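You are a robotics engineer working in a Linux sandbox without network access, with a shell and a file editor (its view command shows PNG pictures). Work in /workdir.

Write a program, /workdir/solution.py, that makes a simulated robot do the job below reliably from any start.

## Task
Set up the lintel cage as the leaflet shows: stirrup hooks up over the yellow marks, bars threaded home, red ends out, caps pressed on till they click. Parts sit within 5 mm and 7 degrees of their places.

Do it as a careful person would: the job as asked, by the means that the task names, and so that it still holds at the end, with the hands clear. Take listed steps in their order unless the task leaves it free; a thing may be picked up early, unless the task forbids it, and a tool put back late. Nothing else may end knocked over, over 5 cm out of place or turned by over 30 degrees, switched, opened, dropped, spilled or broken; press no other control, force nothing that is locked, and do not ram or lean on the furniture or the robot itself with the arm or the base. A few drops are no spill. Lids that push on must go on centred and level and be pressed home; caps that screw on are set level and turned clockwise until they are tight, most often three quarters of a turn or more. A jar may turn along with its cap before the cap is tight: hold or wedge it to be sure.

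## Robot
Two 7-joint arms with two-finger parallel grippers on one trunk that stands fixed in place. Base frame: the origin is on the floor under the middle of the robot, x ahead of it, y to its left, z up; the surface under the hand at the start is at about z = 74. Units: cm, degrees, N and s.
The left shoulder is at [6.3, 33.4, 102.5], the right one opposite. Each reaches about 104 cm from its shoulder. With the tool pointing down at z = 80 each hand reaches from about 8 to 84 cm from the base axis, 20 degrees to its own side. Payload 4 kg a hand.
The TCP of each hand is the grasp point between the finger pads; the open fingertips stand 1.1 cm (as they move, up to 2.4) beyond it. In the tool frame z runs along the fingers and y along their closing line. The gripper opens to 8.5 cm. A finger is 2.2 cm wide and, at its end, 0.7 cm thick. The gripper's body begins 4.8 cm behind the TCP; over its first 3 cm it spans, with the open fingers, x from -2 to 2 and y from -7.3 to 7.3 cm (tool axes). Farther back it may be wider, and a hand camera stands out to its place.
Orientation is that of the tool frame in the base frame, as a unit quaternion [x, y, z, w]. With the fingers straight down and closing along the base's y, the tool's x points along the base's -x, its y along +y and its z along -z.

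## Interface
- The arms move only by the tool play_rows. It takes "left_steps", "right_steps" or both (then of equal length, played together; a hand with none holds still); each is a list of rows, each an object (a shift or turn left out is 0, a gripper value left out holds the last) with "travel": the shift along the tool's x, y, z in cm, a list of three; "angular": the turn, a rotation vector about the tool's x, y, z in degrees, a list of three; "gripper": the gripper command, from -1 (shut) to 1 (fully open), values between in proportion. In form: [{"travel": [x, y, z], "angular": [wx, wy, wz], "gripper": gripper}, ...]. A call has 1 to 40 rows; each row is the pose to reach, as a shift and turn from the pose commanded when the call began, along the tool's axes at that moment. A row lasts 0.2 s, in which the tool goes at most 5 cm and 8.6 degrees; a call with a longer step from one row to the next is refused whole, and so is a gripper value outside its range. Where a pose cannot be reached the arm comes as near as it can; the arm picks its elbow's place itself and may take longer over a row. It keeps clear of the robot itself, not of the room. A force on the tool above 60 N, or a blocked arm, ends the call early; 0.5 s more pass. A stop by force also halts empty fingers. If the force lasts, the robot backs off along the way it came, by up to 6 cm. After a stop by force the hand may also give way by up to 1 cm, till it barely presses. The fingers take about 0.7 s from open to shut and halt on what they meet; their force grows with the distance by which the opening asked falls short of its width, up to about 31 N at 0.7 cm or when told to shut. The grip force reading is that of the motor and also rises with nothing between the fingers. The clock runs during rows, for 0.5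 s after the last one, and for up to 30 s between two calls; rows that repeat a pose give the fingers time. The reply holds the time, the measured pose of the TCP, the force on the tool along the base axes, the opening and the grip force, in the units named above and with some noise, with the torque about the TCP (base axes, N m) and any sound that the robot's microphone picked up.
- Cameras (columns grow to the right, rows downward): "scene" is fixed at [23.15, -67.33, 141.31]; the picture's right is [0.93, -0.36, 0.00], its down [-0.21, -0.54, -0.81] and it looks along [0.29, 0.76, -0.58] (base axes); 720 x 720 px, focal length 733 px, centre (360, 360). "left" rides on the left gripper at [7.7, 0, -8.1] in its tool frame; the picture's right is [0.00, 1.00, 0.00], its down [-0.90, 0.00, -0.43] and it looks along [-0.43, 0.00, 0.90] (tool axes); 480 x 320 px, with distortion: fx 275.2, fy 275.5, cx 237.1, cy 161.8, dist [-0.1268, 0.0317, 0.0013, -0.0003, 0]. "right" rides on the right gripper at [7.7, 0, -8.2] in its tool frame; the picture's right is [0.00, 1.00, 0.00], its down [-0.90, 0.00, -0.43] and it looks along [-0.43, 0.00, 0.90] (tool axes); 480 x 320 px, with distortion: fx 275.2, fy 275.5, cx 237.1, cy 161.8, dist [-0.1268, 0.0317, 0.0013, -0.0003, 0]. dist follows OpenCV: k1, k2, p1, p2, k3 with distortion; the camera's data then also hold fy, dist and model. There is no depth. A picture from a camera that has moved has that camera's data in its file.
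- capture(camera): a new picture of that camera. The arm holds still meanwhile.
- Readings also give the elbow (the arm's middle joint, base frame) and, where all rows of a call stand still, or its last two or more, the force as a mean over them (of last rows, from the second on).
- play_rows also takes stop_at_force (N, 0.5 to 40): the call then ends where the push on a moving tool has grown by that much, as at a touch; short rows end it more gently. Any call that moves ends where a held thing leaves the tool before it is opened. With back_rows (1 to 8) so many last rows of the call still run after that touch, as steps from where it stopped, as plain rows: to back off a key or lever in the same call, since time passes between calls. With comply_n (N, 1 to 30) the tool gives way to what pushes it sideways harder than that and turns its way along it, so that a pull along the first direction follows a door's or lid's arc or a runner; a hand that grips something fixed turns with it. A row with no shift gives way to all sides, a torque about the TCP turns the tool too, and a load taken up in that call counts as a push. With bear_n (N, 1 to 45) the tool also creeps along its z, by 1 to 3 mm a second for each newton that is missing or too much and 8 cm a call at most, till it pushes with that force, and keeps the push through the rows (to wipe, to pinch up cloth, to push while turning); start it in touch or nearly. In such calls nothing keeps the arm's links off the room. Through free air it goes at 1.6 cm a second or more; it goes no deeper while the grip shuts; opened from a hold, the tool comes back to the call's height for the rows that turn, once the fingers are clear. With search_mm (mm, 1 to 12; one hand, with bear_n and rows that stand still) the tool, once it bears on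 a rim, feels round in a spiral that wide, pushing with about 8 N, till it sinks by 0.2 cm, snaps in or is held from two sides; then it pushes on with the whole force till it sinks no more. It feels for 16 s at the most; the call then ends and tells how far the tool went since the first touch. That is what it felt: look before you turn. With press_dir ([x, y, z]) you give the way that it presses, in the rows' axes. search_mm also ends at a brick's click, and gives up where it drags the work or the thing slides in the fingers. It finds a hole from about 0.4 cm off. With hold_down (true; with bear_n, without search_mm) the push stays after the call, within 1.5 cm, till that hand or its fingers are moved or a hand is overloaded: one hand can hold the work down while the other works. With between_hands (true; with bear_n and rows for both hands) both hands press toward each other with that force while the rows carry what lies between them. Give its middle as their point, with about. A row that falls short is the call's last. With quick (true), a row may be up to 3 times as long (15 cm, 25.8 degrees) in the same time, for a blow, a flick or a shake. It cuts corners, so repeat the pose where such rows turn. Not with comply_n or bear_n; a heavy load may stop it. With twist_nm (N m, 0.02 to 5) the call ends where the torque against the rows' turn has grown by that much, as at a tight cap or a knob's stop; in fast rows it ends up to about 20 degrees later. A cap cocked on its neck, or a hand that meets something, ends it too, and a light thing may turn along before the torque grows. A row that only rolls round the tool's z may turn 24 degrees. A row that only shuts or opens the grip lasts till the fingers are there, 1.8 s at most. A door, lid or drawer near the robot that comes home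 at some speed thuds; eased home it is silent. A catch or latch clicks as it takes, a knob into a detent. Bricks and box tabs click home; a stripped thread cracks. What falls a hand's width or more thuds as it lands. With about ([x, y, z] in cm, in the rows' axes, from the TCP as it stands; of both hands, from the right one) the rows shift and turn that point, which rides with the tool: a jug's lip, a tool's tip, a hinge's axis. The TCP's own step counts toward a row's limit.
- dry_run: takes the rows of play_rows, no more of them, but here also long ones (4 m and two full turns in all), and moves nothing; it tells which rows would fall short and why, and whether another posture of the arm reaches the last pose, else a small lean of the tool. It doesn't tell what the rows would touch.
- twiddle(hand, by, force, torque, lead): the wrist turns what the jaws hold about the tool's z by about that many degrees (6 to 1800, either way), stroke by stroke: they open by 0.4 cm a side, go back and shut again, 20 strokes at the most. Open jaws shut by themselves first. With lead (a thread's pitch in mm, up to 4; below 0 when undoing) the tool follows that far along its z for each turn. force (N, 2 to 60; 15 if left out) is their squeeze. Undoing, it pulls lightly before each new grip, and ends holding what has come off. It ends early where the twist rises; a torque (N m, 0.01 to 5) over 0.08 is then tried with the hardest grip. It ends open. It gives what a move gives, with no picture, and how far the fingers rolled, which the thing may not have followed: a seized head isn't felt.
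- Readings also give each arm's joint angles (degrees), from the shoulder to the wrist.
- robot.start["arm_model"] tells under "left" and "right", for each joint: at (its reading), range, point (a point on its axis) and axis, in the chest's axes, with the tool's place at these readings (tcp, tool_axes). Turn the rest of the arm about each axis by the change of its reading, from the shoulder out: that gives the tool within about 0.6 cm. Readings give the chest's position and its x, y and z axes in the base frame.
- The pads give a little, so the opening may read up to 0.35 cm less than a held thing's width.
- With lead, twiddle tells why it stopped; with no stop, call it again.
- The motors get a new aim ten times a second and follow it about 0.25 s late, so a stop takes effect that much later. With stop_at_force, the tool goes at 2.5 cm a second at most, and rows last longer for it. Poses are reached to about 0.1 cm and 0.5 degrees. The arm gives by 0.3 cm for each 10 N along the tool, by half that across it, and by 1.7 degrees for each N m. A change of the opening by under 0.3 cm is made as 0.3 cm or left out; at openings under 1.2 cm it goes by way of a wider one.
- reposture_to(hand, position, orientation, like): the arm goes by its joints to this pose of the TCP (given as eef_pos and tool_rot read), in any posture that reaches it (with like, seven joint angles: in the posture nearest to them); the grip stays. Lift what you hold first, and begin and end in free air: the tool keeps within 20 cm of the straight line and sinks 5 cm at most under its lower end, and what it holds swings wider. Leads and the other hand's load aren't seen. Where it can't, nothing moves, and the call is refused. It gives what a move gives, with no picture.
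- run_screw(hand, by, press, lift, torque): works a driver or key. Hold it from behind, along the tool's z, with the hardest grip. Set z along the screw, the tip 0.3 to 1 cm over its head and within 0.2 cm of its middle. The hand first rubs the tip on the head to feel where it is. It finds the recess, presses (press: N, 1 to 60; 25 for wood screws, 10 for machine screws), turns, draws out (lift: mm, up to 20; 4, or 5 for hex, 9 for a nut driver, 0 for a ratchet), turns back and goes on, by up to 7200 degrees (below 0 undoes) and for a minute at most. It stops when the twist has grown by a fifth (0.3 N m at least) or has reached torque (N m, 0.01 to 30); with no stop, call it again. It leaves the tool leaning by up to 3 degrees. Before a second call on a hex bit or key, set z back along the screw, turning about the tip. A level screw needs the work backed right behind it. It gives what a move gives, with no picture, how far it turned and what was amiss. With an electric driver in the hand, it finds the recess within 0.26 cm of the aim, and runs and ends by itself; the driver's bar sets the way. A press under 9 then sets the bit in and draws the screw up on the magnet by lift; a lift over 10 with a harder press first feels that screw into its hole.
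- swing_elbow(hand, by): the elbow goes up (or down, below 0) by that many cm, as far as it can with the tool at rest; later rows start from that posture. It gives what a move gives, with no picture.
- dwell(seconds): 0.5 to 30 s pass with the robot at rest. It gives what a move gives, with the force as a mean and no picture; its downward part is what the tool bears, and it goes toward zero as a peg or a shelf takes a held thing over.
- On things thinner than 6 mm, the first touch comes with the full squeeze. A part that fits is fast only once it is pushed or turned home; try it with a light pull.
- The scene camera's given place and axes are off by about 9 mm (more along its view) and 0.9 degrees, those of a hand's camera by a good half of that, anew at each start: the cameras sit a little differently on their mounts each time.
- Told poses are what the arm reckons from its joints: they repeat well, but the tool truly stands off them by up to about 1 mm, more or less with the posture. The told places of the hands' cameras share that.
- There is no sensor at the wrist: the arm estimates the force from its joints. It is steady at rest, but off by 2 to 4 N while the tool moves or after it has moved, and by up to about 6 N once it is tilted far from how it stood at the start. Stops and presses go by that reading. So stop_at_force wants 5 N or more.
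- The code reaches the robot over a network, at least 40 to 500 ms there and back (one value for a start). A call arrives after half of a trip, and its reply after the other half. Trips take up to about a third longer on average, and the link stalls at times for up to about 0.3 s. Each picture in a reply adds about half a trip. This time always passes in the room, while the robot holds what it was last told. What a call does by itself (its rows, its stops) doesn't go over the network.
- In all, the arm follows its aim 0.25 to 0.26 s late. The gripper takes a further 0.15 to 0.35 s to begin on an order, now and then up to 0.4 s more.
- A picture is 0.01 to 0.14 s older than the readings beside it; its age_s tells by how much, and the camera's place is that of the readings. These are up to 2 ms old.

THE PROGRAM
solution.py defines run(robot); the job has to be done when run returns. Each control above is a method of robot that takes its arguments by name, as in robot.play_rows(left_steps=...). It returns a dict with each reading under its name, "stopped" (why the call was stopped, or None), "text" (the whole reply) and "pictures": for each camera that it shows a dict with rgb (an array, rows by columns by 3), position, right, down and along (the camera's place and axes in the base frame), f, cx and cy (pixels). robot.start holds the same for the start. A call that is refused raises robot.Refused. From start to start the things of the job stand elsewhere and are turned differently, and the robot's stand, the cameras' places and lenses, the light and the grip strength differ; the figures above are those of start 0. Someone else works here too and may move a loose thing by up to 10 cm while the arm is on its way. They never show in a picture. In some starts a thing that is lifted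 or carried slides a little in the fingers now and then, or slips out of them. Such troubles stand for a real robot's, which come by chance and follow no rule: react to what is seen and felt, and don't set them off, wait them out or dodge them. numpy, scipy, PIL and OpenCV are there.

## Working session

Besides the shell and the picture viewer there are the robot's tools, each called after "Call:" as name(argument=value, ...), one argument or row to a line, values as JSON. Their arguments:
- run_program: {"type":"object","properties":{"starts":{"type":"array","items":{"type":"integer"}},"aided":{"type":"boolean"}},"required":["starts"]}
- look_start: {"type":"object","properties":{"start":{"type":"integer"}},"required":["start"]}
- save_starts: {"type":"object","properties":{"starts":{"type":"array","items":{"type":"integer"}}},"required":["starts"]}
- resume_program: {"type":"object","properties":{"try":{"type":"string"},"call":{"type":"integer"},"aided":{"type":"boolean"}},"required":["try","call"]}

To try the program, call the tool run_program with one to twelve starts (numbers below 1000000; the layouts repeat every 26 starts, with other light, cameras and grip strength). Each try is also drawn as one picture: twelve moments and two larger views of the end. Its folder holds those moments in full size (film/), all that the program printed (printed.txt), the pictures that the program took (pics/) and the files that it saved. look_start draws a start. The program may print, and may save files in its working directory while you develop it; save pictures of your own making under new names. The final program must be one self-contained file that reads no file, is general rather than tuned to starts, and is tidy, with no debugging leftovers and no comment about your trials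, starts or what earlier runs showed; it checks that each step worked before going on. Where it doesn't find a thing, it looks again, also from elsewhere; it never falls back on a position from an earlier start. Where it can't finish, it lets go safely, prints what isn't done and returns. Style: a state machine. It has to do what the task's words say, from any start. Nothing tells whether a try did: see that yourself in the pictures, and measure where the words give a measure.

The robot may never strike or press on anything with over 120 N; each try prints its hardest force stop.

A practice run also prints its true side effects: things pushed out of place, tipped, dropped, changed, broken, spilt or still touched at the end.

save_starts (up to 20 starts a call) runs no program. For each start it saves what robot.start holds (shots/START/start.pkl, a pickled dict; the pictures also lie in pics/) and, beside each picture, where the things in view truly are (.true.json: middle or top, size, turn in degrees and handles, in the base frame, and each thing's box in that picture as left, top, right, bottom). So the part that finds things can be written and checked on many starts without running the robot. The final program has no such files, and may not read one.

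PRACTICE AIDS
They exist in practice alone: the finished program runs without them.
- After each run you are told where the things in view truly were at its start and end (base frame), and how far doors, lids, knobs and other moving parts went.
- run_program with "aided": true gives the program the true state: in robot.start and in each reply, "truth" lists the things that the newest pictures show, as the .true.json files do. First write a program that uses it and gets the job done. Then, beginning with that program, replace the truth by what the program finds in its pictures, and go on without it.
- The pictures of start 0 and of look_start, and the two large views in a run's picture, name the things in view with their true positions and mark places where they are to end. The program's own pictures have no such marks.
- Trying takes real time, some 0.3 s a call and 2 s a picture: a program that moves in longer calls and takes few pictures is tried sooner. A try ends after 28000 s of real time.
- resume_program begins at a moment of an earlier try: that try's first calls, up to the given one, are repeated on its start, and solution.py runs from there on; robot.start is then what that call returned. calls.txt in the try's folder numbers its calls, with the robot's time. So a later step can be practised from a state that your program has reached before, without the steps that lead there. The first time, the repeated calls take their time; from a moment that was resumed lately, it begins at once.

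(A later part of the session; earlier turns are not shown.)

```bash
cd /workdir && ls -la && wc -l src/* dev/*
```

```text
total 44
drwxr-xr-x  9 agent agent 4096 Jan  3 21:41 .
drwxr-xr-x 22 root  root  4096 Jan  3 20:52 ..
drwxr-xr-x  2 agent agent 4096 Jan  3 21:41 dev
drwxr-xr-x  2 agent agent 4096 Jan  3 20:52 pics
drwxr-xr-x 17 agent agent 4096 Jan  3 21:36 runs
drwxr-xr-x 28 agent agent 4096 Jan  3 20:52 shots
-rw-r--r--  1 agent agent 3719 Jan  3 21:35 solution.py
drwxr-xr-x  2 agent agent 4096 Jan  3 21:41 src
drwxr-xr-x  3 agent agent 4096 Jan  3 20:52 start0
drwxr-xr-x  2 agent agent 4096 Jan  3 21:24 v
  147 src/00_head.py
  203 src/10_arm.py
  141 src/20_view.py
  106 src/30_jig.py
   30 dev/ana.py
    3 dev/cal3.npy
   27 dev/e1.py
   28 dev/e2.py
   59 dev/e3.py
   21 dev/e4.py
   46 dev/kin0.py
    1 dev/lg.sh
   43 dev/lib0.py
   14 dev/mont.py
   34 dev/off.py
   18 dev/rec.py
   16 dev/t1.py
   16 dev/t2.py
   52 dev/t3.py
   61 dev/t4.py
    6 dev/t5.py
   22 dev/vis0.py
 1094 total
```

```bash
cd /workdir && cat src/00_head.py src/10_arm.py
```

```text
"""Sets up a lintel cage in its jig: five stirrups, four bars and four caps.

The left hand sets the stirrups; the right hand threads the bars and presses the caps on.
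Whichever hand is free watches the other one with its camera. Things are found by fitting
their outlines to several pictures at once, after both hand cameras have been calibrated on
the jig. The class Job at the end is the state machine.

Units are cm, degrees and N. A pose is a 4 x 4 matrix in the robot's base frame.
"""
import itertools
from functools import cached_property

import cv2
import numpy as np
from scipy.spatial import cKDTree
from scipy.spatial.transform import Rotation

# The jig, in its own frame: the origin lies in the middle of its bed, x runs across it,
# y along it from the entry plate to the end plate, and z up.
BENCH_Z = 74.0
BED_HEIGHT = 3.5
SLOT_Y = (-11.0, -5.5, 0.0, 5.5, 11.0)
POST_HEIGHT = 5.0
HOLE_X = (3.125, -3.125)
HOLE_Z = (1.3, 9.57)
ENTRY_Y = -17.39
PLATE_Y = 15.0
HOME_Y = 16.9
JIG_BOXES = (
    [((-7.0, -17.8, -BED_HEIGHT), (7.0, 17.8, 0.0)),
     ((-5.3, ENTRY_Y, 0.0), (5.3, -PLATE_Y, 12.0)),
     ((-5.3, PLATE_Y, 0.0), (5.3, 17.3, 12.0))]
    + [((x - 0.75, y - 0.8, 0.0), (x + 0.75, y + 0.8, POST_HEIGHT))
       for x in (-4.45, 4.45) for y in SLOT_Y])

FULL_OPENING = 8.5
CAMERA_IN_TOOL = np.array([7.6, 0.0, -8.1])
X, Y, Z = np.eye(3)


class Setback(Exception):
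    """A step did not work out; the job looks at the bench again and goes on from there."""


# ----------------------------------------------------------------------------- geometry

def unit(vectors):
    vectors = np.asarray(vectors)
    return vectors / (np.linalg.norm(vectors, axis=-1, keepdims=True) + 1e-9)


def turn(rotation_vector):
    return Rotation.from_rotvec(rotation_vector, degrees=True).as_matrix()


def turn_vector(rotation):
    return Rotation.from_matrix(rotation).as_rotvec(degrees=True)


def make_pose(position=(0.0, 0.0, 0.0), rotation=np.eye(3)):
    """One pose, or a stack of them."""
    position, rotation = np.asarray(position), np.asarray(rotation)
    pose = np.zeros(np.broadcast_shapes(position.shape[:-1], rotation.shape[:-2]) + (4, 4))
    pose[..., :3, :3], pose[..., :3, 3], pose[..., 3, 3] = rotation, position, 1.0
    return pose


def place(pose):
    return pose[..., :3, 3]


def axes(pose):
    return pose[..., :3, :3]


def inverse(pose):
    return make_pose(-axes(pose).T @ place(pose), axes(pose).T)


def rotate(pose, vectors):
    return np.asarray(vectors, float) @ np.swapaxes(axes(pose), -1, -2)


def transform(pose, points):
    return rotate(pose, points) + (place(pose) if pose.ndim == 2 else place(pose)[:, None])


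def shifted(pose, shift):
    return make_pose(place(pose) + shift, axes(pose))


def nudged(pose, change):
    """The pose shifted along its own axes by change[:3] and turned about them by change[3:]."""
    change = np.asarray(change, float)
    return pose @ make_pose(change[..., :3], turn(change[..., 3:]))


def gap(first, second):
    """The distance and the angle between two poses."""
    return (np.linalg.norm(place(first) - place(second)),
            np.linalg.norm(turn_vector(axes(first).T @ axes(second))))


def tool_axes(yaw, lean=0.0):
    """Fingers down with the camera looking along yaw; a lean swings the fingers that way too."""
    return turn(yaw * Z) @ turn((180.0 - lean) * Y)


def between(start, end, step, angle_step=7.5):
    """Evenly spaced poses after start, up to and including end."""
    distance, angle = gap(start, end)
    count = int(max(1, np.ceil(distance / step), np.ceil(angle / angle_step)))
    share = np.arange(1, count + 1)[:, None] / count
    change = inverse(start) @ end
    return list(nudged(start, share * np.r_[place(change), turn_vector(axes(change))]))


def boxes_at(pose, boxes):
    """Boxes given by two corners in the frame of a pose, as (frame, lows, highs)."""
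    corners = np.array(boxes, float)
    return pose, corners.min(axis=1), corners.max(axis=1)


def fingertip(opening):
    """How far the fingertips stand beyond the TCP."""
    return np.sqrt(5.7 ** 2 - (opening / 2 - 0.55) ** 2) - 3.3


def finger_boxes(opening):
    tip, half = fingertip(opening), opening / 2
    return [((-wide, side * (half + inner), tip - back), (wide, side * (half + outer), tip - front))
            for side in (-1, 1)
            for wide, inner, outer, front, back in ((1.1, 0.0, 0.75, 0.0, 2.0),
                                                    (1.1, 0.0, 1.4, 2.0, 3.8),
                                                    (1.5, 0.1, 2.7, 3.7, 5.8),
                                                    (1.9, 0.8, 4.2, 4.8, 7.5))]


def hand_boxes(opening):
    """The fingers, the gripper's body, the wrist and the cameras, in the tool's frame."""
    return finger_boxes(opening) + [((-2.0, -7.3, -9.0), (2.0, 7.3, -4.8)),
                                    ((-4.6, -4.6, -36.0), (4.6, 4.6, -8.0)),
                                    ((4.0, -2.4, -13.0), (10.5, 2.4, -6.8)),
                                    ((4.0, -4.7, -19.5), (9.0, 4.7, -13.5)),
                                    ((-7.0, -2.2, -14.5), (-4.0, 2.2, -9.5))]


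# --------------------------------------------------------------------------------- arms

class Kinematics:
    """One arm's joints, for choosing postures that stay clear of their limits."""

    SWIVEL = 2
    SWIVELS = (0, -20, 20, -40, 40, -60, 60, -75, 75)
    HAND_LENGTH = 31.0

    def __init__(self, start, side):
        model = start["arm_model"][side]
        chest = make_pose(start["chest position"], np.array(start["chest axes"]).T)
        self.zero = np.array(model["at"], float)
        self.limits = np.array(model["range"], float)
        self.points = transform(chest, model["point"])
        self.axes = unit(rotate(chest, model["axis"]))
        self.tool = chest @ make_pose(model["tcp"], np.array(model["tool_axes"]).T)
        self.skews = np.cross(np.eye(3), self.axes[:, None])
        self.shoulder = self.points[1]
        self.span = np.linalg.norm(self.points[[3, 5]] - self.points[[1, 3]], axis=1).sum()

    def forward(self, joints):
        """The tool's pose, and each joint's point and axis."""
        angles = np.radians(joints - self.zero)[:, None, None]
        turns = (np.eye(3) + np.sin(angles) * self.skews
                 + (1 - np.cos(angles)) * self.skews @ self.skews)
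        rotation, shift = np.eye(3), np.zeros(3)
        points, directions = np.empty((7, 3)), np.empty((7, 3))
        for k in range(7):
            points[k], directions[k] = rotation @ self.points[k] + shift, rotation @ self.axes[k]
            rotation = rotation @ turns[k]
            shift = points[k] - rotation @ self.points[k]
        return make_pose(shift, rotation) @ self.tool, points, directions

    def solve(self, goal, joints):
        """The joints next to the given ones that reach the goal with the same swivel, or None."""
        joints = np.array(joints, float)
        for _ in range(25):
            pose, points, directions = self.forward(joints)
            error = np.r_[place(goal) - place(pose),
                          30 * np.radians(turn_vector(axes(goal) @ axes(pose).T))]
            if np.abs(error).max() < 0.05:
                return joints
            jacobian = np.c_[np.cross(directions, place(pose) - points), 30 * directions].T
            jacobian[:, self.SWIVEL] = 0.0
            step = np.degrees(jacobian.T @ np.linalg.solve(jacobian @ jacobian.T + np.eye(6), error))
            joints += step * min(1.0, 25 / np.abs(step).max())
        return None

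    def strain(self, joints):
        """How awkward a posture is; infinite if it cannot be taken."""
        if joints is None:
            return np.inf
        margins = np.minimum(joints - self.limits[:, 0], self.limits[:, 1] - joints)
        margins = np.r_[margins, abs(joints[5]) + 5]
        if margins.min() < 10:
            return np.inf
        return (joints[self.SWIVEL] / 60) ** 2 + (np.maximum(0, 35 - margins) ** 2).sum() / 150

    def posture(self, goal):
        """The easiest elbow-up posture for a pose, or None."""
        wrist = place(goal) - self.HAND_LENGTH * goal[:3, 2] - self.shoulder
        if np.linalg.norm(wrist) > self.span:
            return None
        bearing = np.degrees(np.arctan2(wrist[1], wrist[0])) * self.axes[0, 2]
        best = None
        for swivel in self.SWIVELS:
            if (swivel / 60) ** 2 >= self.strain(best):
                break
            seed = np.array([bearing + swivel / 2, 35, swivel, 80, 0, 65, 0], float)
            pose, _, directions = self.forward(seed)
            seed[6] = turn_vector(axes(goal) @ axes(pose).T) @ directions[6]
            joints = self.solve(goal, seed)
            if joints is not None:
                best = min(best, (joints + 180) % 360 - 180, key=self.strain)
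        return best

    def track(self, joints, poses):
        """The posture after following the poses, or None if that runs into a limit."""
        for pose in poses:
            joints = self.solve(pose, joints)
            if joints is None or min((joints - self.limits[:, 0]).min(),
                                     (self.limits[:, 1] - joints).min()) < 6:
                return None
        return joints


class Link:
    """The robot and its newest readings."""

    def __init__(self, robot):
        self.robot = robot
        self.readings = robot.start

    def call(self, control, **arguments):
        try:
            reply = getattr(self.robot, control)(**arguments)
        except self.robot.Refused as refusal:
            raise Setback(f"the robot refused {control}: {refusal}") from None
        if "time" in reply:
            self.readings = reply
        return reply

    def heard(self, *sounds):
        return any(sound in str(self.readings.get("heard", "")) for sound in sounds)


class Arm:
    """Moves one hand through poses, and keeps track of the pose that is commanded."""

    def __init__(self, link, side):
        self.link, self.side = link, side
        self.kinematics = Kinematics(link.robot.start, side)
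        self.aim = self.pose
        self.mount = np.zeros(6)

    def reading(self, name):
        return np.array(self.link.readings[f"{self.side}_{name}"], float)

    @property
    def pose(self):
        rotation = Rotation.from_quat(self.reading("tool_rot")).as_matrix()
        return make_pose(self.reading("eef_pos"), rotation)

    @property
    def joints(self):
        return self.reading("joint angles")

    @property
    def opening(self):
        return float(self.reading("width"))

    @property
    def force(self):
        return self.reading("wrist_force")

    def play(self, rows, **options):
        return self.link.call("play_rows", **{f"{self.side}_steps": rows}, **options)

    def next_rows(self, poses):
        """As many of the poses as fit into one call, as rows."""
        rows, previous = [], np.zeros(3)
        for pose in poses[:40]:
            change = inverse(self.aim) @ pose
            angular = turn_vector(axes(change))
            if rows and np.linalg.norm(angular - previous) > 8.5:
                break
            rows.append({"travel": place(change).tolist(), "angular": angular.tolist()})
            previous = angular
        return rows

    def follow(self, waypoints, step=3.5, guard=None):
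        """Goes straight from one waypoint to the next. False if a push of guard N ended that."""
        poses = []
        for start, end in zip([self.aim] + waypoints, waypoints):
            poses += between(start, end, step)
        options = {} if guard is None else {"stop_at_force": guard}
        while poses:
            rows = self.next_rows(poses)
            heading = unit(place(poses[len(rows) - 1]) - place(self.aim))
            stopped = self.play(rows, **options)["stopped"]
            if stopped:
                if "row's line" in stopped:
                    progress = (place(self.pose) - place(self.aim)) @ heading
                    self.aim = shifted(self.aim, progress * heading)
                else:
                    self.aim = self.pose
                if guard is not None and "as was asked" in stopped:
                    return False
                raise Setback(stopped.split(";")[0])
            self.aim, poses = poses[len(rows) - 1], poses[len(rows):]
        return True

    def move(self, waypoints, step=3.5):
        """Follows waypoints through free air and makes sure that the hand has arrived."""
        goal = waypoints[-1]
        for allowed in (0.15, 0.25, 0.4):
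            self.follow(waypoints, step)
            distance, angle = gap(self.pose, goal)
            if distance < allowed and angle < 4 * allowed:
                return
            self.link.call("dwell", seconds=0.5)
            self.aim, waypoints, step = self.pose, [goal], 1.0
            if distance > 3:
                break
        raise Setback(f"the {self.side} hand fell short by {distance:.1f} cm")

    def reposture(self, goal, joints):
        stopped = self.link.call(
            "reposture_to", hand=self.side, position=place(goal).tolist(),
            orientation=Rotation.from_matrix(axes(goal)).as_quat().tolist(),
            like=joints.tolist())["stopped"]
        self.aim = self.pose if stopped else goal
        if stopped:
            raise Setback(stopped.split(";")[0])

    def open_to(self, opening):
        self.play([{"gripper": float(np.clip(2 * opening / FULL_OPENING - 1, -1, 1))}])

    def look(self):
        return View(self.link.call("capture", camera=self.side)["pictures"][self.side], self)
```

```bash
cd /workdir && cat src/20_view.py src/30_jig.py
```

```text
# ----------------------------------------------------------------------------- pictures

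# Mixes of red, green and blue in which a thing is brighter than the wood around it.
YELLOW, DARK, STEEL, RED = range(4)
MIXES = np.array([[-1.0, 2.0, -1.0], [-1.0, 0.0, 0.0], [0.0, -1.25, 1.0], [1.0, -1.0, 0.0]], np.float32)


class View:
    """A picture from a hand's camera, with the hand's state at that moment."""

    def __init__(self, picture, arm):
        self.arm = arm
        self.rgb = np.asarray(picture["rgb"], np.float32)
        self.size = np.array(self.rgb.shape[1::-1])
        told = np.array([picture["right"], picture["down"], picture["along"]], float).T
        self.told = make_pose(picture["position"], Rotation.from_matrix(told).as_matrix())
        self.focal = np.array([picture["f"], picture.get("fy", picture["f"])], float)
        self.centre = np.array([picture["cx"], picture["cy"]], float)
        self.distortion = np.array(picture.get("dist", np.zeros(5)), float)
        self.fingers = boxes_at(arm.pose, finger_boxes(arm.opening))

    @property
    def pose(self):
        """Where the camera is, going by the calibration of its mount."""
        return nudged(self.told, self.arm.mount)

    @cached_property
    def layers(self):
        smooth = cv2.GaussianBlur(self.rgb, (0, 0), 0.7)
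        return [np.ascontiguousarray(smooth @ mix) for mix in MIXES]

    @cached_property
    def yellowness(self):
        return self.layers[YELLOW] / (cv2.GaussianBlur(self.rgb[..., 1], (0, 0), 0.7) + 40)

    def project(self, points, pose=None):
        """The pixels of points, and which of them lie in the picture."""
        pose = self.pose if pose is None else pose
        local = (points - place(pose)) @ axes(pose)
        depth = np.maximum(local[..., 2], 0.5)
        x, y = local[..., 0] / depth, local[..., 1] / depth
        k1, k2, p1, p2, k3 = self.distortion
        r2 = np.minimum(x * x + y * y, 2.5)
        gain = 1 + r2 * (k1 + r2 * (k2 + r2 * k3)) + 2 * p1 * y + 2 * p2 * x
        u = self.focal[0] * (x * gain + p2 * r2) + self.centre[0]
        v = self.focal[1] * (y * gain + p1 * r2) + self.centre[1]
        inside = ((depth > 2) & (r2 < 2.5) & (u > 3) & (v > 3)
                  & (u < self.size[0] - 4) & (v < self.size[1] - 4))
        return np.stack([u, v], axis=-1), inside

    def rays(self, pixels):
        matrix = np.array([[self.focal[0], 0, self.centre[0]], [0, self.focal[1], self.centre[1]], Z])
        flat = cv2.undistortPoints(np.array(pixels, float).reshape(-1, 1, 2), matrix, self.distortion)
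        return unit(rotate(self.pose, np.c_[flat[:, 0], np.ones(len(flat))]))

    def hidden(self, points, solids=(), slack=0.25):
        """Which points lie behind the hand's own fingers or one of the solids."""
        result = np.zeros(len(points), bool)
        eye = place(self.pose)
        for frame, lows, highs in (self.fingers, *solids):
            start = (eye - place(frame)) @ axes(frame)
            sight = ((points - eye) @ axes(frame)).T.astype(np.float32) + np.float32(1e-6)
            length = np.linalg.norm(sight, axis=0)
            for low, high in zip(np.float32(lows - 0.05 - start), np.float32(highs + 0.05 - start)):
                first, second = low[:, None] / sight, high[:, None] / sight
                enter = np.minimum(first, second).max(axis=0)
                leave = np.maximum(first, second).min(axis=0)
                result |= (enter < leave) & (enter > 0) & ((1 - enter) * length > slack)
        return result

    def sees(self, points, solids=()):
        return self.project(points)[1] & ~self.hidden(points, solids)

    def normals(self, outline):
        """The pixels of an outline and its outward normals in the picture."""
        pixels = self.project(outline.points)[0]
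        along = unit(self.project(outline.points + 0.02 * outline.tangents)[0] - pixels)
        outward = self.project(outline.points + 0.02 * outline.outward)[0] - pixels
        normals = along[..., ::-1] * (1, -1)
        return pixels, normals * np.sign((normals * outward).sum(axis=-1, keepdims=True))

    def contrast(self, pixels, normals, layers):
        """How much brighter the inside of each edge is than its outside; pixels is (edges, ..., 2)."""
        result = np.zeros(pixels.shape[:-1], np.float32)
        for layer in np.unique(layers):
            mine = layers == layer
            result[mine] = (sample(self.layers[layer], pixels[mine] - 1.2 * normals[mine])
                            - sample(self.layers[layer], pixels[mine] + 1.2 * normals[mine]))
        return result

    def nearest_edges(self, pixels, normals, layers, reach):
        """For each point of an outline, the edge within reach along its normal, and its contrast."""
        offsets = np.arange(-reach - 1, reach + 1.01, 0.5)
        profile = self.contrast(pixels[:, None] + offsets[:, None] * normals[:, None],
                                normals[:, None], layers)
        before, middle, after = profile[:, :-2], profile[:, 1:-1], profile[:, 2:]
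        peaks = middle * ((middle >= before) & (middle >= after))
        best = (peaks * np.exp(-0.5 * (offsets[1:-1] / reach) ** 2)).argmax(axis=1)
        rows = np.arange(len(best))
        before, middle, after = before[rows, best], peaks[rows, best], after[rows, best]
        fraction = 0.25 * (after - before) / np.maximum(2 * middle - before - after, 1e-3)
        offset = offsets[best + 1] + np.clip(fraction, -0.25, 0.25)
        return pixels + offset[:, None] * normals, middle


def sample(image, pixels):
    """An image's values at pixels of any shape (..., 2)."""
    flat = np.asarray(pixels, np.float32).reshape(-1, 2)
    padded = np.zeros((len(flat) // 1024 + 1, 1024, 2), np.float32)
    padded.reshape(-1, 2)[:len(flat)] = flat
    values = cv2.remap(image, padded, None, cv2.INTER_LINEAR, borderMode=cv2.BORDER_REPLICATE)
    return values.ravel()[:len(flat)].reshape(np.shape(pixels)[:-1])


class Outline:
    """Points on the edges of a thing, with the layer in which each edge shows."""

    def __init__(self, points, tangents, outward, layers):
        self.points, self.tangents, self.outward, self.layers = points, tangents, outward, layers

    def at(self, pose):
        return Outline(transform(pose, self.points), rotate(pose, self.tangents),
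                       rotate(pose, self.outward), self.layers)

    def only(self, chosen):
        return Outline(self.points[chosen], self.tangents[chosen], self.outward[chosen],
                       self.layers[chosen])


def adjust(misfit, values, spread, tolerance):
    """A few robust Gauss-Newton steps on a misfit in pixels; the values are drawn to zero by spread."""
    prior = np.diag((0.5 / np.asarray(spread, float)) ** 2)
    errors = misfit(values)
    jacobian = np.array([(misfit(values + 1e-3 * e) - errors) / 1e-3 for e in np.eye(len(values))]).T
    step = np.zeros(len(values))
    for _ in range(4):
        weighted = jacobian.T / (1 + ((errors + jacobian @ step) / tolerance) ** 2)
        step = -np.linalg.solve(weighted @ jacobian + prior, weighted @ errors + prior @ values)
    return values + step


# ------------------------------------------------------------------------------ the jig

def mark_patches(side, y):
    """A slot's yellow marks on one side, on the bed and on the post: (middle, half, half, normal)."""
    return [(np.array([6.21 * side, y, 0.0]), 0.69 * X, 1.38 * Y, Z),
            (np.array([5.26 * side, y, 2.61]), 1.37 * Z, 0.9 * Y, side * X)]


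def jig_outline():
    """The rims of the holes and of every place for a mark, with their faces' normals and middles."""
    rows = []
    for side, y in itertools.product((-1, 1), SLOT_Y):
        for middle, first, second, face in mark_patches(side, y):
            for out, along in ((first, second), (-first, second), (second, first), (-second, first)):
                rows += [(middle + out + share * along, unit(along), unit(out), YELLOW, face, middle)
                         for share in (-0.6, -0.2, 0.2, 0.6)]
    for y, radius, face in ((PLATE_Y, 1.18, -Y), (-PLATE_Y, 0.57, Y), (ENTRY_Y, 1.08, -Y)):
        for x, z, angle in itertools.product(HOLE_X, HOLE_Z, np.arange(0, 360, 22.5)):
            out, middle = turn(angle * Y) @ X, np.array([x, y, z])
            rows.append((middle + radius * out, np.cross(out, Y), out, DARK, face, middle))
    *outline, faces, middles = (np.array(column) for column in zip(*rows))
    return Outline(*outline), faces, middles


def spot_jig(view):
    """The jig's rough pose from its two rows of blue posts, and how clearly they show (0 to 1)."""
    cell = 0.4
    xs, ys = np.arange(25, 100, cell), np.arange(-60, 85, cell)
    level = BENCH_Z + BED_HEIGHT
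    grid = np.stack(np.broadcast_arrays(xs[:, None], ys, level + POST_HEIGHT - 0.6), axis=-1)
    logs = np.log(cv2.GaussianBlur(view.rgb, (0, 0), 1.5) + 10)
    seen = view.sees(grid.reshape(-1, 3)).reshape(grid.shape[:2])
    blue = np.where(seen, sample(logs[..., 2] - logs[..., 0], view.project(grid)[0]), np.nan)

    def at(image, offset):
        return np.roll(image, tuple(-np.round(offset[:2] / cell).astype(int)), axis=(0, 1))

    best = (0.0, None)
    for yaw in np.arange(-40, 41, 2.0):
        rotation = turn(yaw * Z)
        beside = np.maximum(at(blue, 2.75 * rotation[:, 1]), at(blue, -2.75 * rotation[:, 1]))
        post = np.nan_to_num(np.clip((blue - beside - 0.15) / 0.6, 0, 1))
        post = cv2.GaussianBlur(cv2.dilate(post, np.ones((3, 3))), (0, 0), 1.0)
        score = np.mean([at(post, rotation @ (x, y, 0)) for x in (-4.45, 4.45) for y in SLOT_Y], axis=0)
        row, column = np.unravel_index(score.argmax(), score.shape)
        if score[row, column] > best[0]:
            best = (score[row, column], make_pose((xs[row], ys[column], level), rotation))
    return best


def calibrate(jig, views):
    """Fits the jig's pose and the cameras' mounts to the views. Gives the pose and each view's match."""
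    outline, faces, middles = jig_outline()
    arms = list(dict.fromkeys(view.arm for view in views))
    spread = np.r_[3, 3, 0.3, 0.02, 0.02, 10, np.tile([0.5] * 3 + [0.6] * 3, len(arms))]
    values = np.concatenate([np.zeros(6)] + [arm.mount for arm in arms])
    shifts = np.mgrid[-21:22:1.5, -21:22:1.5].reshape(2, -1).T

    def match(view, pose, reach, slide):
        edges = outline.at(pose)
        facing = (unit(place(view.pose) - edges.points) * rotate(pose, faces)).sum(axis=1) > 0.3
        index = np.flatnonzero(facing & view.sees(edges.points, [boxes_at(pose, JIG_BOXES)]))
        pixels, normals = view.normals(edges.only(index))
        layers, shift = edges.layers[index], np.zeros(2)
        if slide:
            contrast = view.contrast(pixels[:, None] + shifts, 2 * normals[:, None], layers)
            shift = shifts[np.clip(contrast, -20, 60).sum(axis=0).argmax()]
        inner = view.project(transform(pose, (outline.points[index] + middles[index]) / 2))[0]
        there = (layers == DARK) | (sample(view.yellowness, inner + shift) > 0.25)
        found, contrast = view.nearest_edges(pixels + shift, normals, layers, reach)
        good = there & (contrast > 12)
        close = good & (np.linalg.norm(found - pixels, axis=1) < 1.2)
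        return view, index[good], found[good], normals[good], close.sum() / max(there.sum(), 20)

    def misfit(values):
        points, errors = transform(nudged(jig, values[:6]), outline.points), []
        for view, index, found, normals, _ in matches:
            camera = nudged(view.told, values[6:].reshape(-1, 6)[arms.index(view.arm)])
            errors.append(((view.project(points[index], camera)[0] - found) * normals).sum(axis=1))
        return np.concatenate(errors)

    for stage, reach in enumerate((6, 5, 5, 3, 2, 2, 1.5)):
        matches = [match(view, nudged(jig, values[:6]), reach, stage < 2) for view in views]
        values = adjust(misfit, values, spread, max(0.4, reach / 3))
        for arm, mount in zip(arms, values[6:].reshape(-1, 6)):
            arm.mount = mount
    return nudged(jig, values[:6]), [share for *_, share in matches]


def marked_sides(jig, views):
    """For each slot the side of the jig (-1 or 1 along its x) that bears the yellow mark."""
    solids, sides = [boxes_at(jig, JIG_BOXES)], []
    for y in SLOT_Y:
        yellowness = []
        for side in (-1, 1):
            points = transform(jig, [middle + 0.1 * face + share * along for share in (-0.6, 0, 0.6)
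                                     for middle, _, along, face in mark_patches(side, y)])
            values = [sample(view.yellowness, view.project(points)[0])[view.sees(points, solids)]
                      for view in views]
            yellowness.append(np.median(np.concatenate(values + [[0.0]])))
        if abs(yellowness[1] - yellowness[0]) < 0.1:
            raise Setback("a yellow mark does not show")
        sides.append(1 if yellowness[1] > yellowness[0] else -1)
    return sides
```

```bash
cd /workdir && cat dev/off.py dev/rec.py dev/ana.py dev/e3.py dev/lib0.py dev/t5.py; ls runs; cat shots/3/pics/*left.true.json | head -c 1500
```

```text
# offline helpers: loads src/*.py into this namespace
import glob, pickle, json, time, sys, os
sys.path.insert(0,'/workdir/dev')
from mont import montage
for _f in sorted(glob.glob('/workdir/src/*.py')): exec(compile(open(_f).read(),_f,'exec'))
np.set_printoptions(suppress=True, precision=2, linewidth=190)
REF = np.array([[40.0,30.7],[40,25.7],[40,20.7],[40,15.7],[39.9,10.7],[35.9,-18.1],[39.8,-18.1],[43.8,-18.2],[47.9,-18.2],[65.9,-11.2],[65.9,-19],[65.8,-26.8],[65.8,-34.6]])
def layout(n):
    th={}
    for c in ['scene','left','right']:
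        for t in json.load(open(f'/workdir/shots/{n%26}/pics/000_{c}.true.json'))['things']: th[(t['name'],tuple(t['centre']))]=t
    return [t for nm in ['lintel stirrup','red-ended bar','mushroom cap'] for k,t in th.items() if k[0]==nm]
def true_jig(n):
    P=np.array([t['centre'][:2] for t in layout(n)]); a=REF-REF.mean(0); b=P-P.mean(0)
    th=np.degrees(np.arctan2((a[:,0]*b[:,1]-a[:,1]*b[:,0]).sum(),(a*b).sum()))
    return make_pose(np.r_[P.mean(0)+turn(th*Z)[:2,:2]@([57.48,17.72]-REF.mean(0)),77.5],turn((th-.17)*Z))
def diff(a,b):
    d=inverse(a)@b; return np.r_[place(d),turn_vector(axes(d))]
class FakeRobot:
    Refused=RuntimeError
    def __init__(s,start): s.start=start
def load(d):
    """views of a recorded run, each with .i (call index) and .truth"""
    L=pickle.load(open(d+'/rec.pkl','rb')); link=Link(FakeRobot(L[0][2])); arms={h:Arm(link,h) for h in('left','right')}; V=[]
    for i,(n,kw,r) in enumerate(L):
        if 'time' in r: link.readings=r
        if n=='capture' and kw['camera']!='scene':
            v=View(r['pictures'][kw['camera']],arms[kw['camera']]); v.i=i; v.truth=r.get('truth') or link.readings.get('truth'); v.readings=link.readings; V.append(v)
    return L,arms,V
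def bgr(v,sc=1): return cv2.resize(np.ascontiguousarray(v.rgb[...,::-1].astype(np.uint8)),None,fx=sc,fy=sc,interpolation=cv2.INTER_CUBIC)
def dots(im,v,P,sc=1,col=(0,255,0),r=1):
    uv,ok=v.project(P)
    for u in uv[ok]: cv2.circle(im,tuple(np.round((u+.5)*sc-.5).astype(int)),r,col,-1)
    return im


# ---- development recorder ----
import pickle as _pickle, traceback as _tb, sys as _sys
class _Rec:
    def __init__(s, r): s._r = r; s.start = r.start; s.Refused = r.Refused; s.log = [('start', {}, r.start)]
    def __getattr__(s, n):
        def f(**kw):
            try: r = getattr(s._r, n)(**kw)
            except s.Refused as e:
                s.log.append((n, kw, {'refused': str(e)})); raise
            s.log.append((n, kw, r)); return r
        return f
_run = run
def run(robot):
    r = _Rec(robot)
    try: _run(r)
    finally: _pickle.dump(r.log, open('rec.pkl', 'wb'))
import sys, pickle, numpy as np
from scipy.spatial.transform import Rotation as Rot
np.set_printoptions(suppress=True, precision=2, linewidth=170)
STD=('stopped','text','time','truth','pictures','taken','arm_model')
for d in sys.argv[1:]:
    print('==',d); L=pickle.load(open(d+'/rec.pkl','rb')); known=[]; held={}
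    for i,(n,kw,r) in enumerate(L):
        ex={k:v for k,v in r.items() if k not in STD and not k.startswith(('left','right','chest','stopped'))}
        if ex: print(i,r.get('time'),ex)
        if r.get('stopped') and 'as was asked' not in r['stopped']: print(i,r['time'],r['stopped'][:150])
        if 'time' not in r or 'truth' not in r: continue
        T=[t for t in r['truth']]; hs=[]
        for h in('left','right'):
            p=np.array(r[h+'_eef_pos']);R=Rot.from_quat(r[h+'_tool_rot']).as_matrix()
            if r[h+'_gripper_force']>15 and T:
                w=r[h+'_width'];nm='stirrup' if w<.8 else 'bar' if w<1.5 else 'cap'
                c=[t for t in T if nm in t['name']]
                if w<.3 and held.get(h) is not None: print(i,r['time'],h,'EMPTY');held[h]=None
                if not c or w<.3: continue
                ref=held.get(h)
                if ref is None: t=min(c,key=lambda t:np.linalg.norm((R.T@(t['centre']-p))*[.1 if nm=='bar' else 1,3,.1 if nm=='bar' else 1])+(abs(t['centre'][2]-p[2]) if nm=='bar' else 0))
                else: t=min(c,key=lambda t:np.linalg.norm(R.T@(t['centre']-p)-ref))
                l=R.T@(t['centre']-p); hs.append(t)
                if ref is not None and np.linalg.norm(l-ref)>.3: print(i,r['time'],h,nm,'in hand moved',l-ref,'tilt',t['tilt'],'w',w,t['centre'])
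                held[h]=l
            else: held[h]=None
        for t in T:
            dd=[np.linalg.norm(np.array(t['centre'])-k['centre']) for k in known if k['name']==t['name']]
            if i and t not in hs and dd and min(dd)>.6: print(i,r['time'],'NEW PLACE',t['name'],t['centre'],t['yaw'],t['tilt'])
        known=(known+T)[-400:]
REF = np.array([[40.0,30.7],[40,25.7],[40,20.7],[40,15.7],[39.9,10.7],[35.9,-18.1],[39.8,-18.1],[43.8,-18.2],[47.9,-18.2],[65.9,-11.2],[65.9,-19],[65.8,-26.8],[65.8,-34.6]])
import builtins
LOG = open('log.txt', 'w')
def print(*a): builtins.print(*a, file=LOG, flush=True)
def run(robot):
    g = Rig(robot); L, Rt = 'left', 'right'
    T = robot.start['truth']
    if len([t for t in T if t['name'] != 'leaflet']) != 13: builtins.print('truth short'); return
    P = np.array([t['centre'][:2] for t in T[:13]]); a = REF - REF.mean(0); b = P - P.mean(0)
    th = np.degrees(np.arctan2((a[:, 0] * b[:, 1] - a[:, 1] * b[:, 0]).sum(), (a * b).sum()))
    yaw = th - .17; RJ = rz(yaw); o = np.r_[P.mean(0) + rz(th)[:2, :2] @ ([57.48, 17.72] - REF.mean(0)), 77.5]
    J = lambda *p: o + RJ @ np.array(p, float); up = np.array([0, 0, 1.]); Y = RJ[:, 1]
    def near(name, p, say=True):
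        c = [t for t in g.last.get('truth', []) if name in t['name']]
        if not c: return None
        t = min(c, key=lambda t: np.linalg.norm(np.array(t['centre']) - p))
        print('   TRUTH', name, np.round(RJ.T @ (t['centre'] - o), 2), 'off', np.round(RJ.T @ (t['centre'] - p), 2), 'yaw', round(t['yaw'] - yaw, 1), t['tilt'], t['foot_top_z'], {k: v for k, v in g.last.items() if 'sound' in k or 'hear' in k})
        return np.array(t['centre'])
    post(g, Rt, J(-12, -45, 20), tool(90 + yaw, 30))
    for k in range(5):
        c = np.array(T[4 - k]['centre']); ty = 177.6 if k % 2 == 0 else -2.4
        gp = c + RJ @ [.7, 0.03, 6.35]
        post(g, L, gp + 8 * up, tool(ty + yaw)); c = near('stirrup', c); gp = c + RJ @ [.7, 0.03, 6.35]
        g.go(L, gp + 3 * up, grip=-.35, hold=2); g.go(L, gp, step=1.5); g.go(L, grip=-1)
        g.go(L, gp + 10.5 * up, step=2); near('stirrup', c + 10.5 * up)
        s = 1 if k % 2 == 0 else -1; y = (k - 2) * 5.5
        tp = J(.7 * s, y + .1 * s, 11.9)
        if k % 2: g.go(L, gp + 17 * up); post(g, L, gp + 17 * up, tool(177.6 + yaw))
        g.go(L, J(-14, y, 19)); g.go(L, tp + 7 * up); near('stirrup', J(0, y, 12.52))
        g.go(L, tp + .1 * up, step=.5, stop_at_force=10); near('stirrup', J(0, y, 5.52))
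        g.go(L, grip=-.35); g.go(L, tp + 6 * up); near('stirrup', J(0, y, 5.52))
    post(g, L, J(-14, 12, 18), tool(35 + yaw, 15)); g.shot(L); g.shot('scene')
    R = tool(90 + yaw, 30); z = R[:, 2]
    for row, hz in enumerate((1.3, 9.57)):
        for i, hx in enumerate((3.125, -3.125)):
            c = np.array(T[8 - 2 * row - i]['centre']); gp = c - 4.2 * Y - 1.3 * z
            post(g, Rt, gp + 7 * up, R); c = near('bar', c); gp = c - 4.2 * Y - 1.3 * z
            g.go(Rt, gp + 3 * up, grip=-.3, hold=2); g.go(Rt, gp, step=1.5); g.go(Rt, grip=-1)
            g.go(Rt, gp + 5 * up - 3 * Y, step=2)
            at = lambda tip, d: J(hx, tip - d, hz) - 1.3 * z
            g.go(Rt, at(-19.5, 23.7) + 1.5 * up); g.go(Rt, at(-18.5, 23.7)); near('bar', J(hx, -38, hz))
            g.go(Rt, at(-8, 23.7), step=1, stop_at_force=12); near('bar', J(hx, -27.5, hz))
            g.go(Rt, at(3.7, 23.7), step=1, stop_at_force=12); near('bar', J(hx, -15.8, hz))
            g.go(Rt, grip=-.3); c = near('bar', J(hx, -15.8, hz)); tip = (c - o) @ Y + 19.5
            g.go(Rt, at(tip, 37.4)); g.shot(Rt, 'regrip'); g.go(Rt, grip=-1); near('bar', J(hx, -15.8, hz))
            g.go(Rt, at(14, 37.4), step=1, stop_at_force=12); near('bar', J(hx, -5.5, hz)); g.shot(L, 'far')
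            g.go(Rt, at(17.6, 37.4), step=.3, stop_at_force=12); near('bar', J(hx, -2.5, hz))
            g.go(Rt, grip=-.3); g.go(Rt, g.cmd[Rt][0] + 5 * up - 3 * Y); near('bar', J(hx, -2.5, hz))
        for i, hx in enumerate((3.125, -3.125)):
            c = np.array(T[9 + 2 * row + i]['centre']); gp = c - 1.05 * Y - 1.3 * z
            post(g, Rt, gp + 7 * up - 2 * Y, R); c = near('cap', c); gp = c - 1.05 * Y - 1.3 * z
            g.go(Rt, gp + 4 * up, grip=.3, hold=2); g.go(Rt, gp, step=1.5); g.go(Rt, grip=-1)
            g.go(Rt, gp + 5 * up, step=2); near('cap', c + 5 * up)
            e = (near('bar', J(hx, -2.5, hz)) - o) @ Y - 19.5
            at = lambda mouth: J(hx, mouth - 3, hz) - 1.3 * z
            g.go(Rt, at(e - 2) + 1.5 * up); g.go(Rt, at(e - .7)); near('cap', J(hx, e - 2.65, hz)); g.shot(Rt, 'cap')
            g.go(Rt, at(e + 3.2), step=.2, stop_at_force=40); near('cap', J(hx, e, hz)); print(g.last['text'][-300:])
            g.go(Rt, grip=.1); g.go(Rt, g.cmd[Rt][0] + 5 * up - 3 * Y); near('cap', J(hx, e, hz)); g.shot(Rt, 'on')
    g.save()
import pickle, time
import numpy as np
from scipy.spatial.transform import Rotation as Rot

R0 = np.array([[-1., 0, 0], [0, 1, 0], [0, 0, -1]])
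def rz(d): return Rot.from_euler('z', d, degrees=True).as_matrix()
def ry(d): return Rot.from_euler('y', d, degrees=True).as_matrix()
def rx(d): return Rot.from_euler('x', d, degrees=True).as_matrix()
def tool(yaw=0, pitch=0, roll=0):
    # pitch > 0: fingers swing away from the camera side (camera looks more level)
    return rz(yaw) @ R0 @ ry(-pitch) @ rx(roll)

class Rig:
    def __init__(s, robot):
        s.r = robot; s.last = robot.start; s.cmd = {h: s.pose(h) for h in ('left', 'right')}; s.shots = []
    def pose(s, h):
        return np.array(s.last[h + '_eef_pos'], float), Rot.from_quat(s.last[h + '_tool_rot']).as_matrix()
    def rows(s, h, p, R, step=4.0, ang=7.5):
        p0, Q = s.cmd[h]
        t = Q.T @ (np.array(p) - p0); w = Rot.from_matrix(Q.T @ R).as_rotvec(degrees=True)
        n = min(36, int(max(1, np.ceil(np.linalg.norm(t) / step), np.ceil(np.linalg.norm(w) / ang))))
        return [dict(travel=(t * k / n).tolist(), angular=(w * k / n).tolist()) for k in range(1, n + 1)]
    def go(s, h, p=None, R=None, step=4.0, ang=7.5, grip=None, hold=0, **kw):
        p = s.cmd[h][0] if p is None else np.array(p, float); R = s.cmd[h][1] if R is None else R
        rows = s.rows(h, p, R, step, ang)
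        rows += [dict(rows[-1]) for _ in range(hold)]
        if grip is not None:
            for r in rows: r['gripper'] = grip
        s.last = s.r.play_rows(**{h + '_steps': rows}, **kw)
        s.cmd[h] = (p, R)
        q, Q = s.pose(h)
        print(f"t={s.last['time']:.1f}", h, 'to', np.round(p, 2), 'err', np.round(q - p, 2), np.round(Rot.from_matrix(Q @ R.T).as_rotvec(degrees=True), 2), 'F', s.last[h + '_wrist_force'], 'T', s.last[h + '_torque'], 'w', s.last[h + '_width'], s.last[h + '_gripper_force'], 'q', s.last[h + '_joint angles'], s.last['stopped'])
        if s.last['stopped']: s.cmd[h] = s.pose(h)
        return s.last
    def shot(s, cam, tag=''):
        r = s.r.capture(camera=cam)
        d = dict(r['pictures'][cam]); d['cam'] = cam; d['tag'] = tag
        d['read'] = {k: v for k, v in s.last.items() if k not in ('pictures', 'arm_model')}
        d['truth'] = r.get('truth')
        s.shots.append(d)
        return r
    def save(s, name='shots.pkl'):
        pickle.dump(s.shots, open(name, 'wb'))
exec(open('dev/off.py').read())
for n in range(26):
    d=pickle.load(open(f'shots/{n}/start.pkl','rb')); link=Link(FakeRobot(d)); t=time.time()
    v=View(d['pictures']['left'],Arm(link,'left')); s,j=spot_jig(v); s2,_=spot_jig(View(d['pictures']['right'],Arm(link,'right')))
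    j2,m=calibrate(j,[v])
    print(n,round(s,2),round(s2,2),diff(true_jig(n),j)[[0,1,5]],diff(true_jig(n),j2)[[0,1,5]],np.array(m),round(time.time()-t,2))
003_start3
004_start3
005_start3
006_start3
007_start3
008_start1
008_start15
008_start16
008_start20
008_start25
008_start4
008_start6
008_start8
009_start6
010_start6
{"time_s": 0.0, "things": [{"name": "lintel stirrup", "centre": [40.0, 30.7, 80.3], "size": [1.3, 9.1, 11.1], "yaw": -90.0, "tilt": 1, "foot_top_z": [74.7, 85.9], "box": [304, -13, 342, 56]}, {"name": "lintel stirrup", "centre": [40.0, 25.7, 80.3], "size": [1.3, 9.1, 11.1], "yaw": -90.0, "tilt": 1, "foot_top_z": [74.7, 85.9], "box": [265, -14, 286, 55]}, {"name": "lintel stirrup", "centre": [40.0, 20.7, 80.3], "size": [1.3, 9.1, 11.1], "yaw": -90.0, "tilt": 1, "foot_top_z": [74.7, 85.9], "box": [217, -14, 232, 54]}, {"name": "lintel stirrup", "centre": [40.0, 15.7, 80.3], "size": [1.3, 9.1, 11.1], "yaw": -90.0, "tilt": 1, "foot_top_z": [74.7, 85.9], "box": [161, -14, 192, 54]}, {"name": "lintel stirrup", "centre": [39.9, 10.7, 80.3], "size": [1.3, 9.1, 11.1], "yaw": -90.0, "tilt": 1, "foot_top_z": [74.7, 85.9], "box": [108, -13, 154, 56]}, {"name": "red-ended bar", "centre": [35.9, -18.1, 76.1], "size": [1.0, 1.0, 39.0], "yaw": 180.0, "tilt": 90, "foot_top_z": [75.5, 76.7]}, {"name": "red-ended bar", "centre": [39.8, -18.1, 76.1], "size": [1.0, 1.0, 39.0], "yaw": 0.0, "tilt": 90, "foot_top_z": [75.5, 76.7], "box": [-10, 10, 78, 26]}, {"name": "red-ended bar", "centre": [43.8, -18.2, 76.1], "size": [1.0, 1.0, 39.0], "yaw": 0.0, "tilt": 90, "foot_top_z": [75.5, 76.7], "box": [-12, 43, 84, 58]}, {"name": "red-ended bar", "centre": [47.9, -18.2, 76.1], "size": [1.0, 1.0, 39.0], "yaw": 180.0, "tilt": 90, "foot_top_z": [75.5, 76.7], "box": [-13, 75, 89, 89]},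 {"name": "mushroom cap
```

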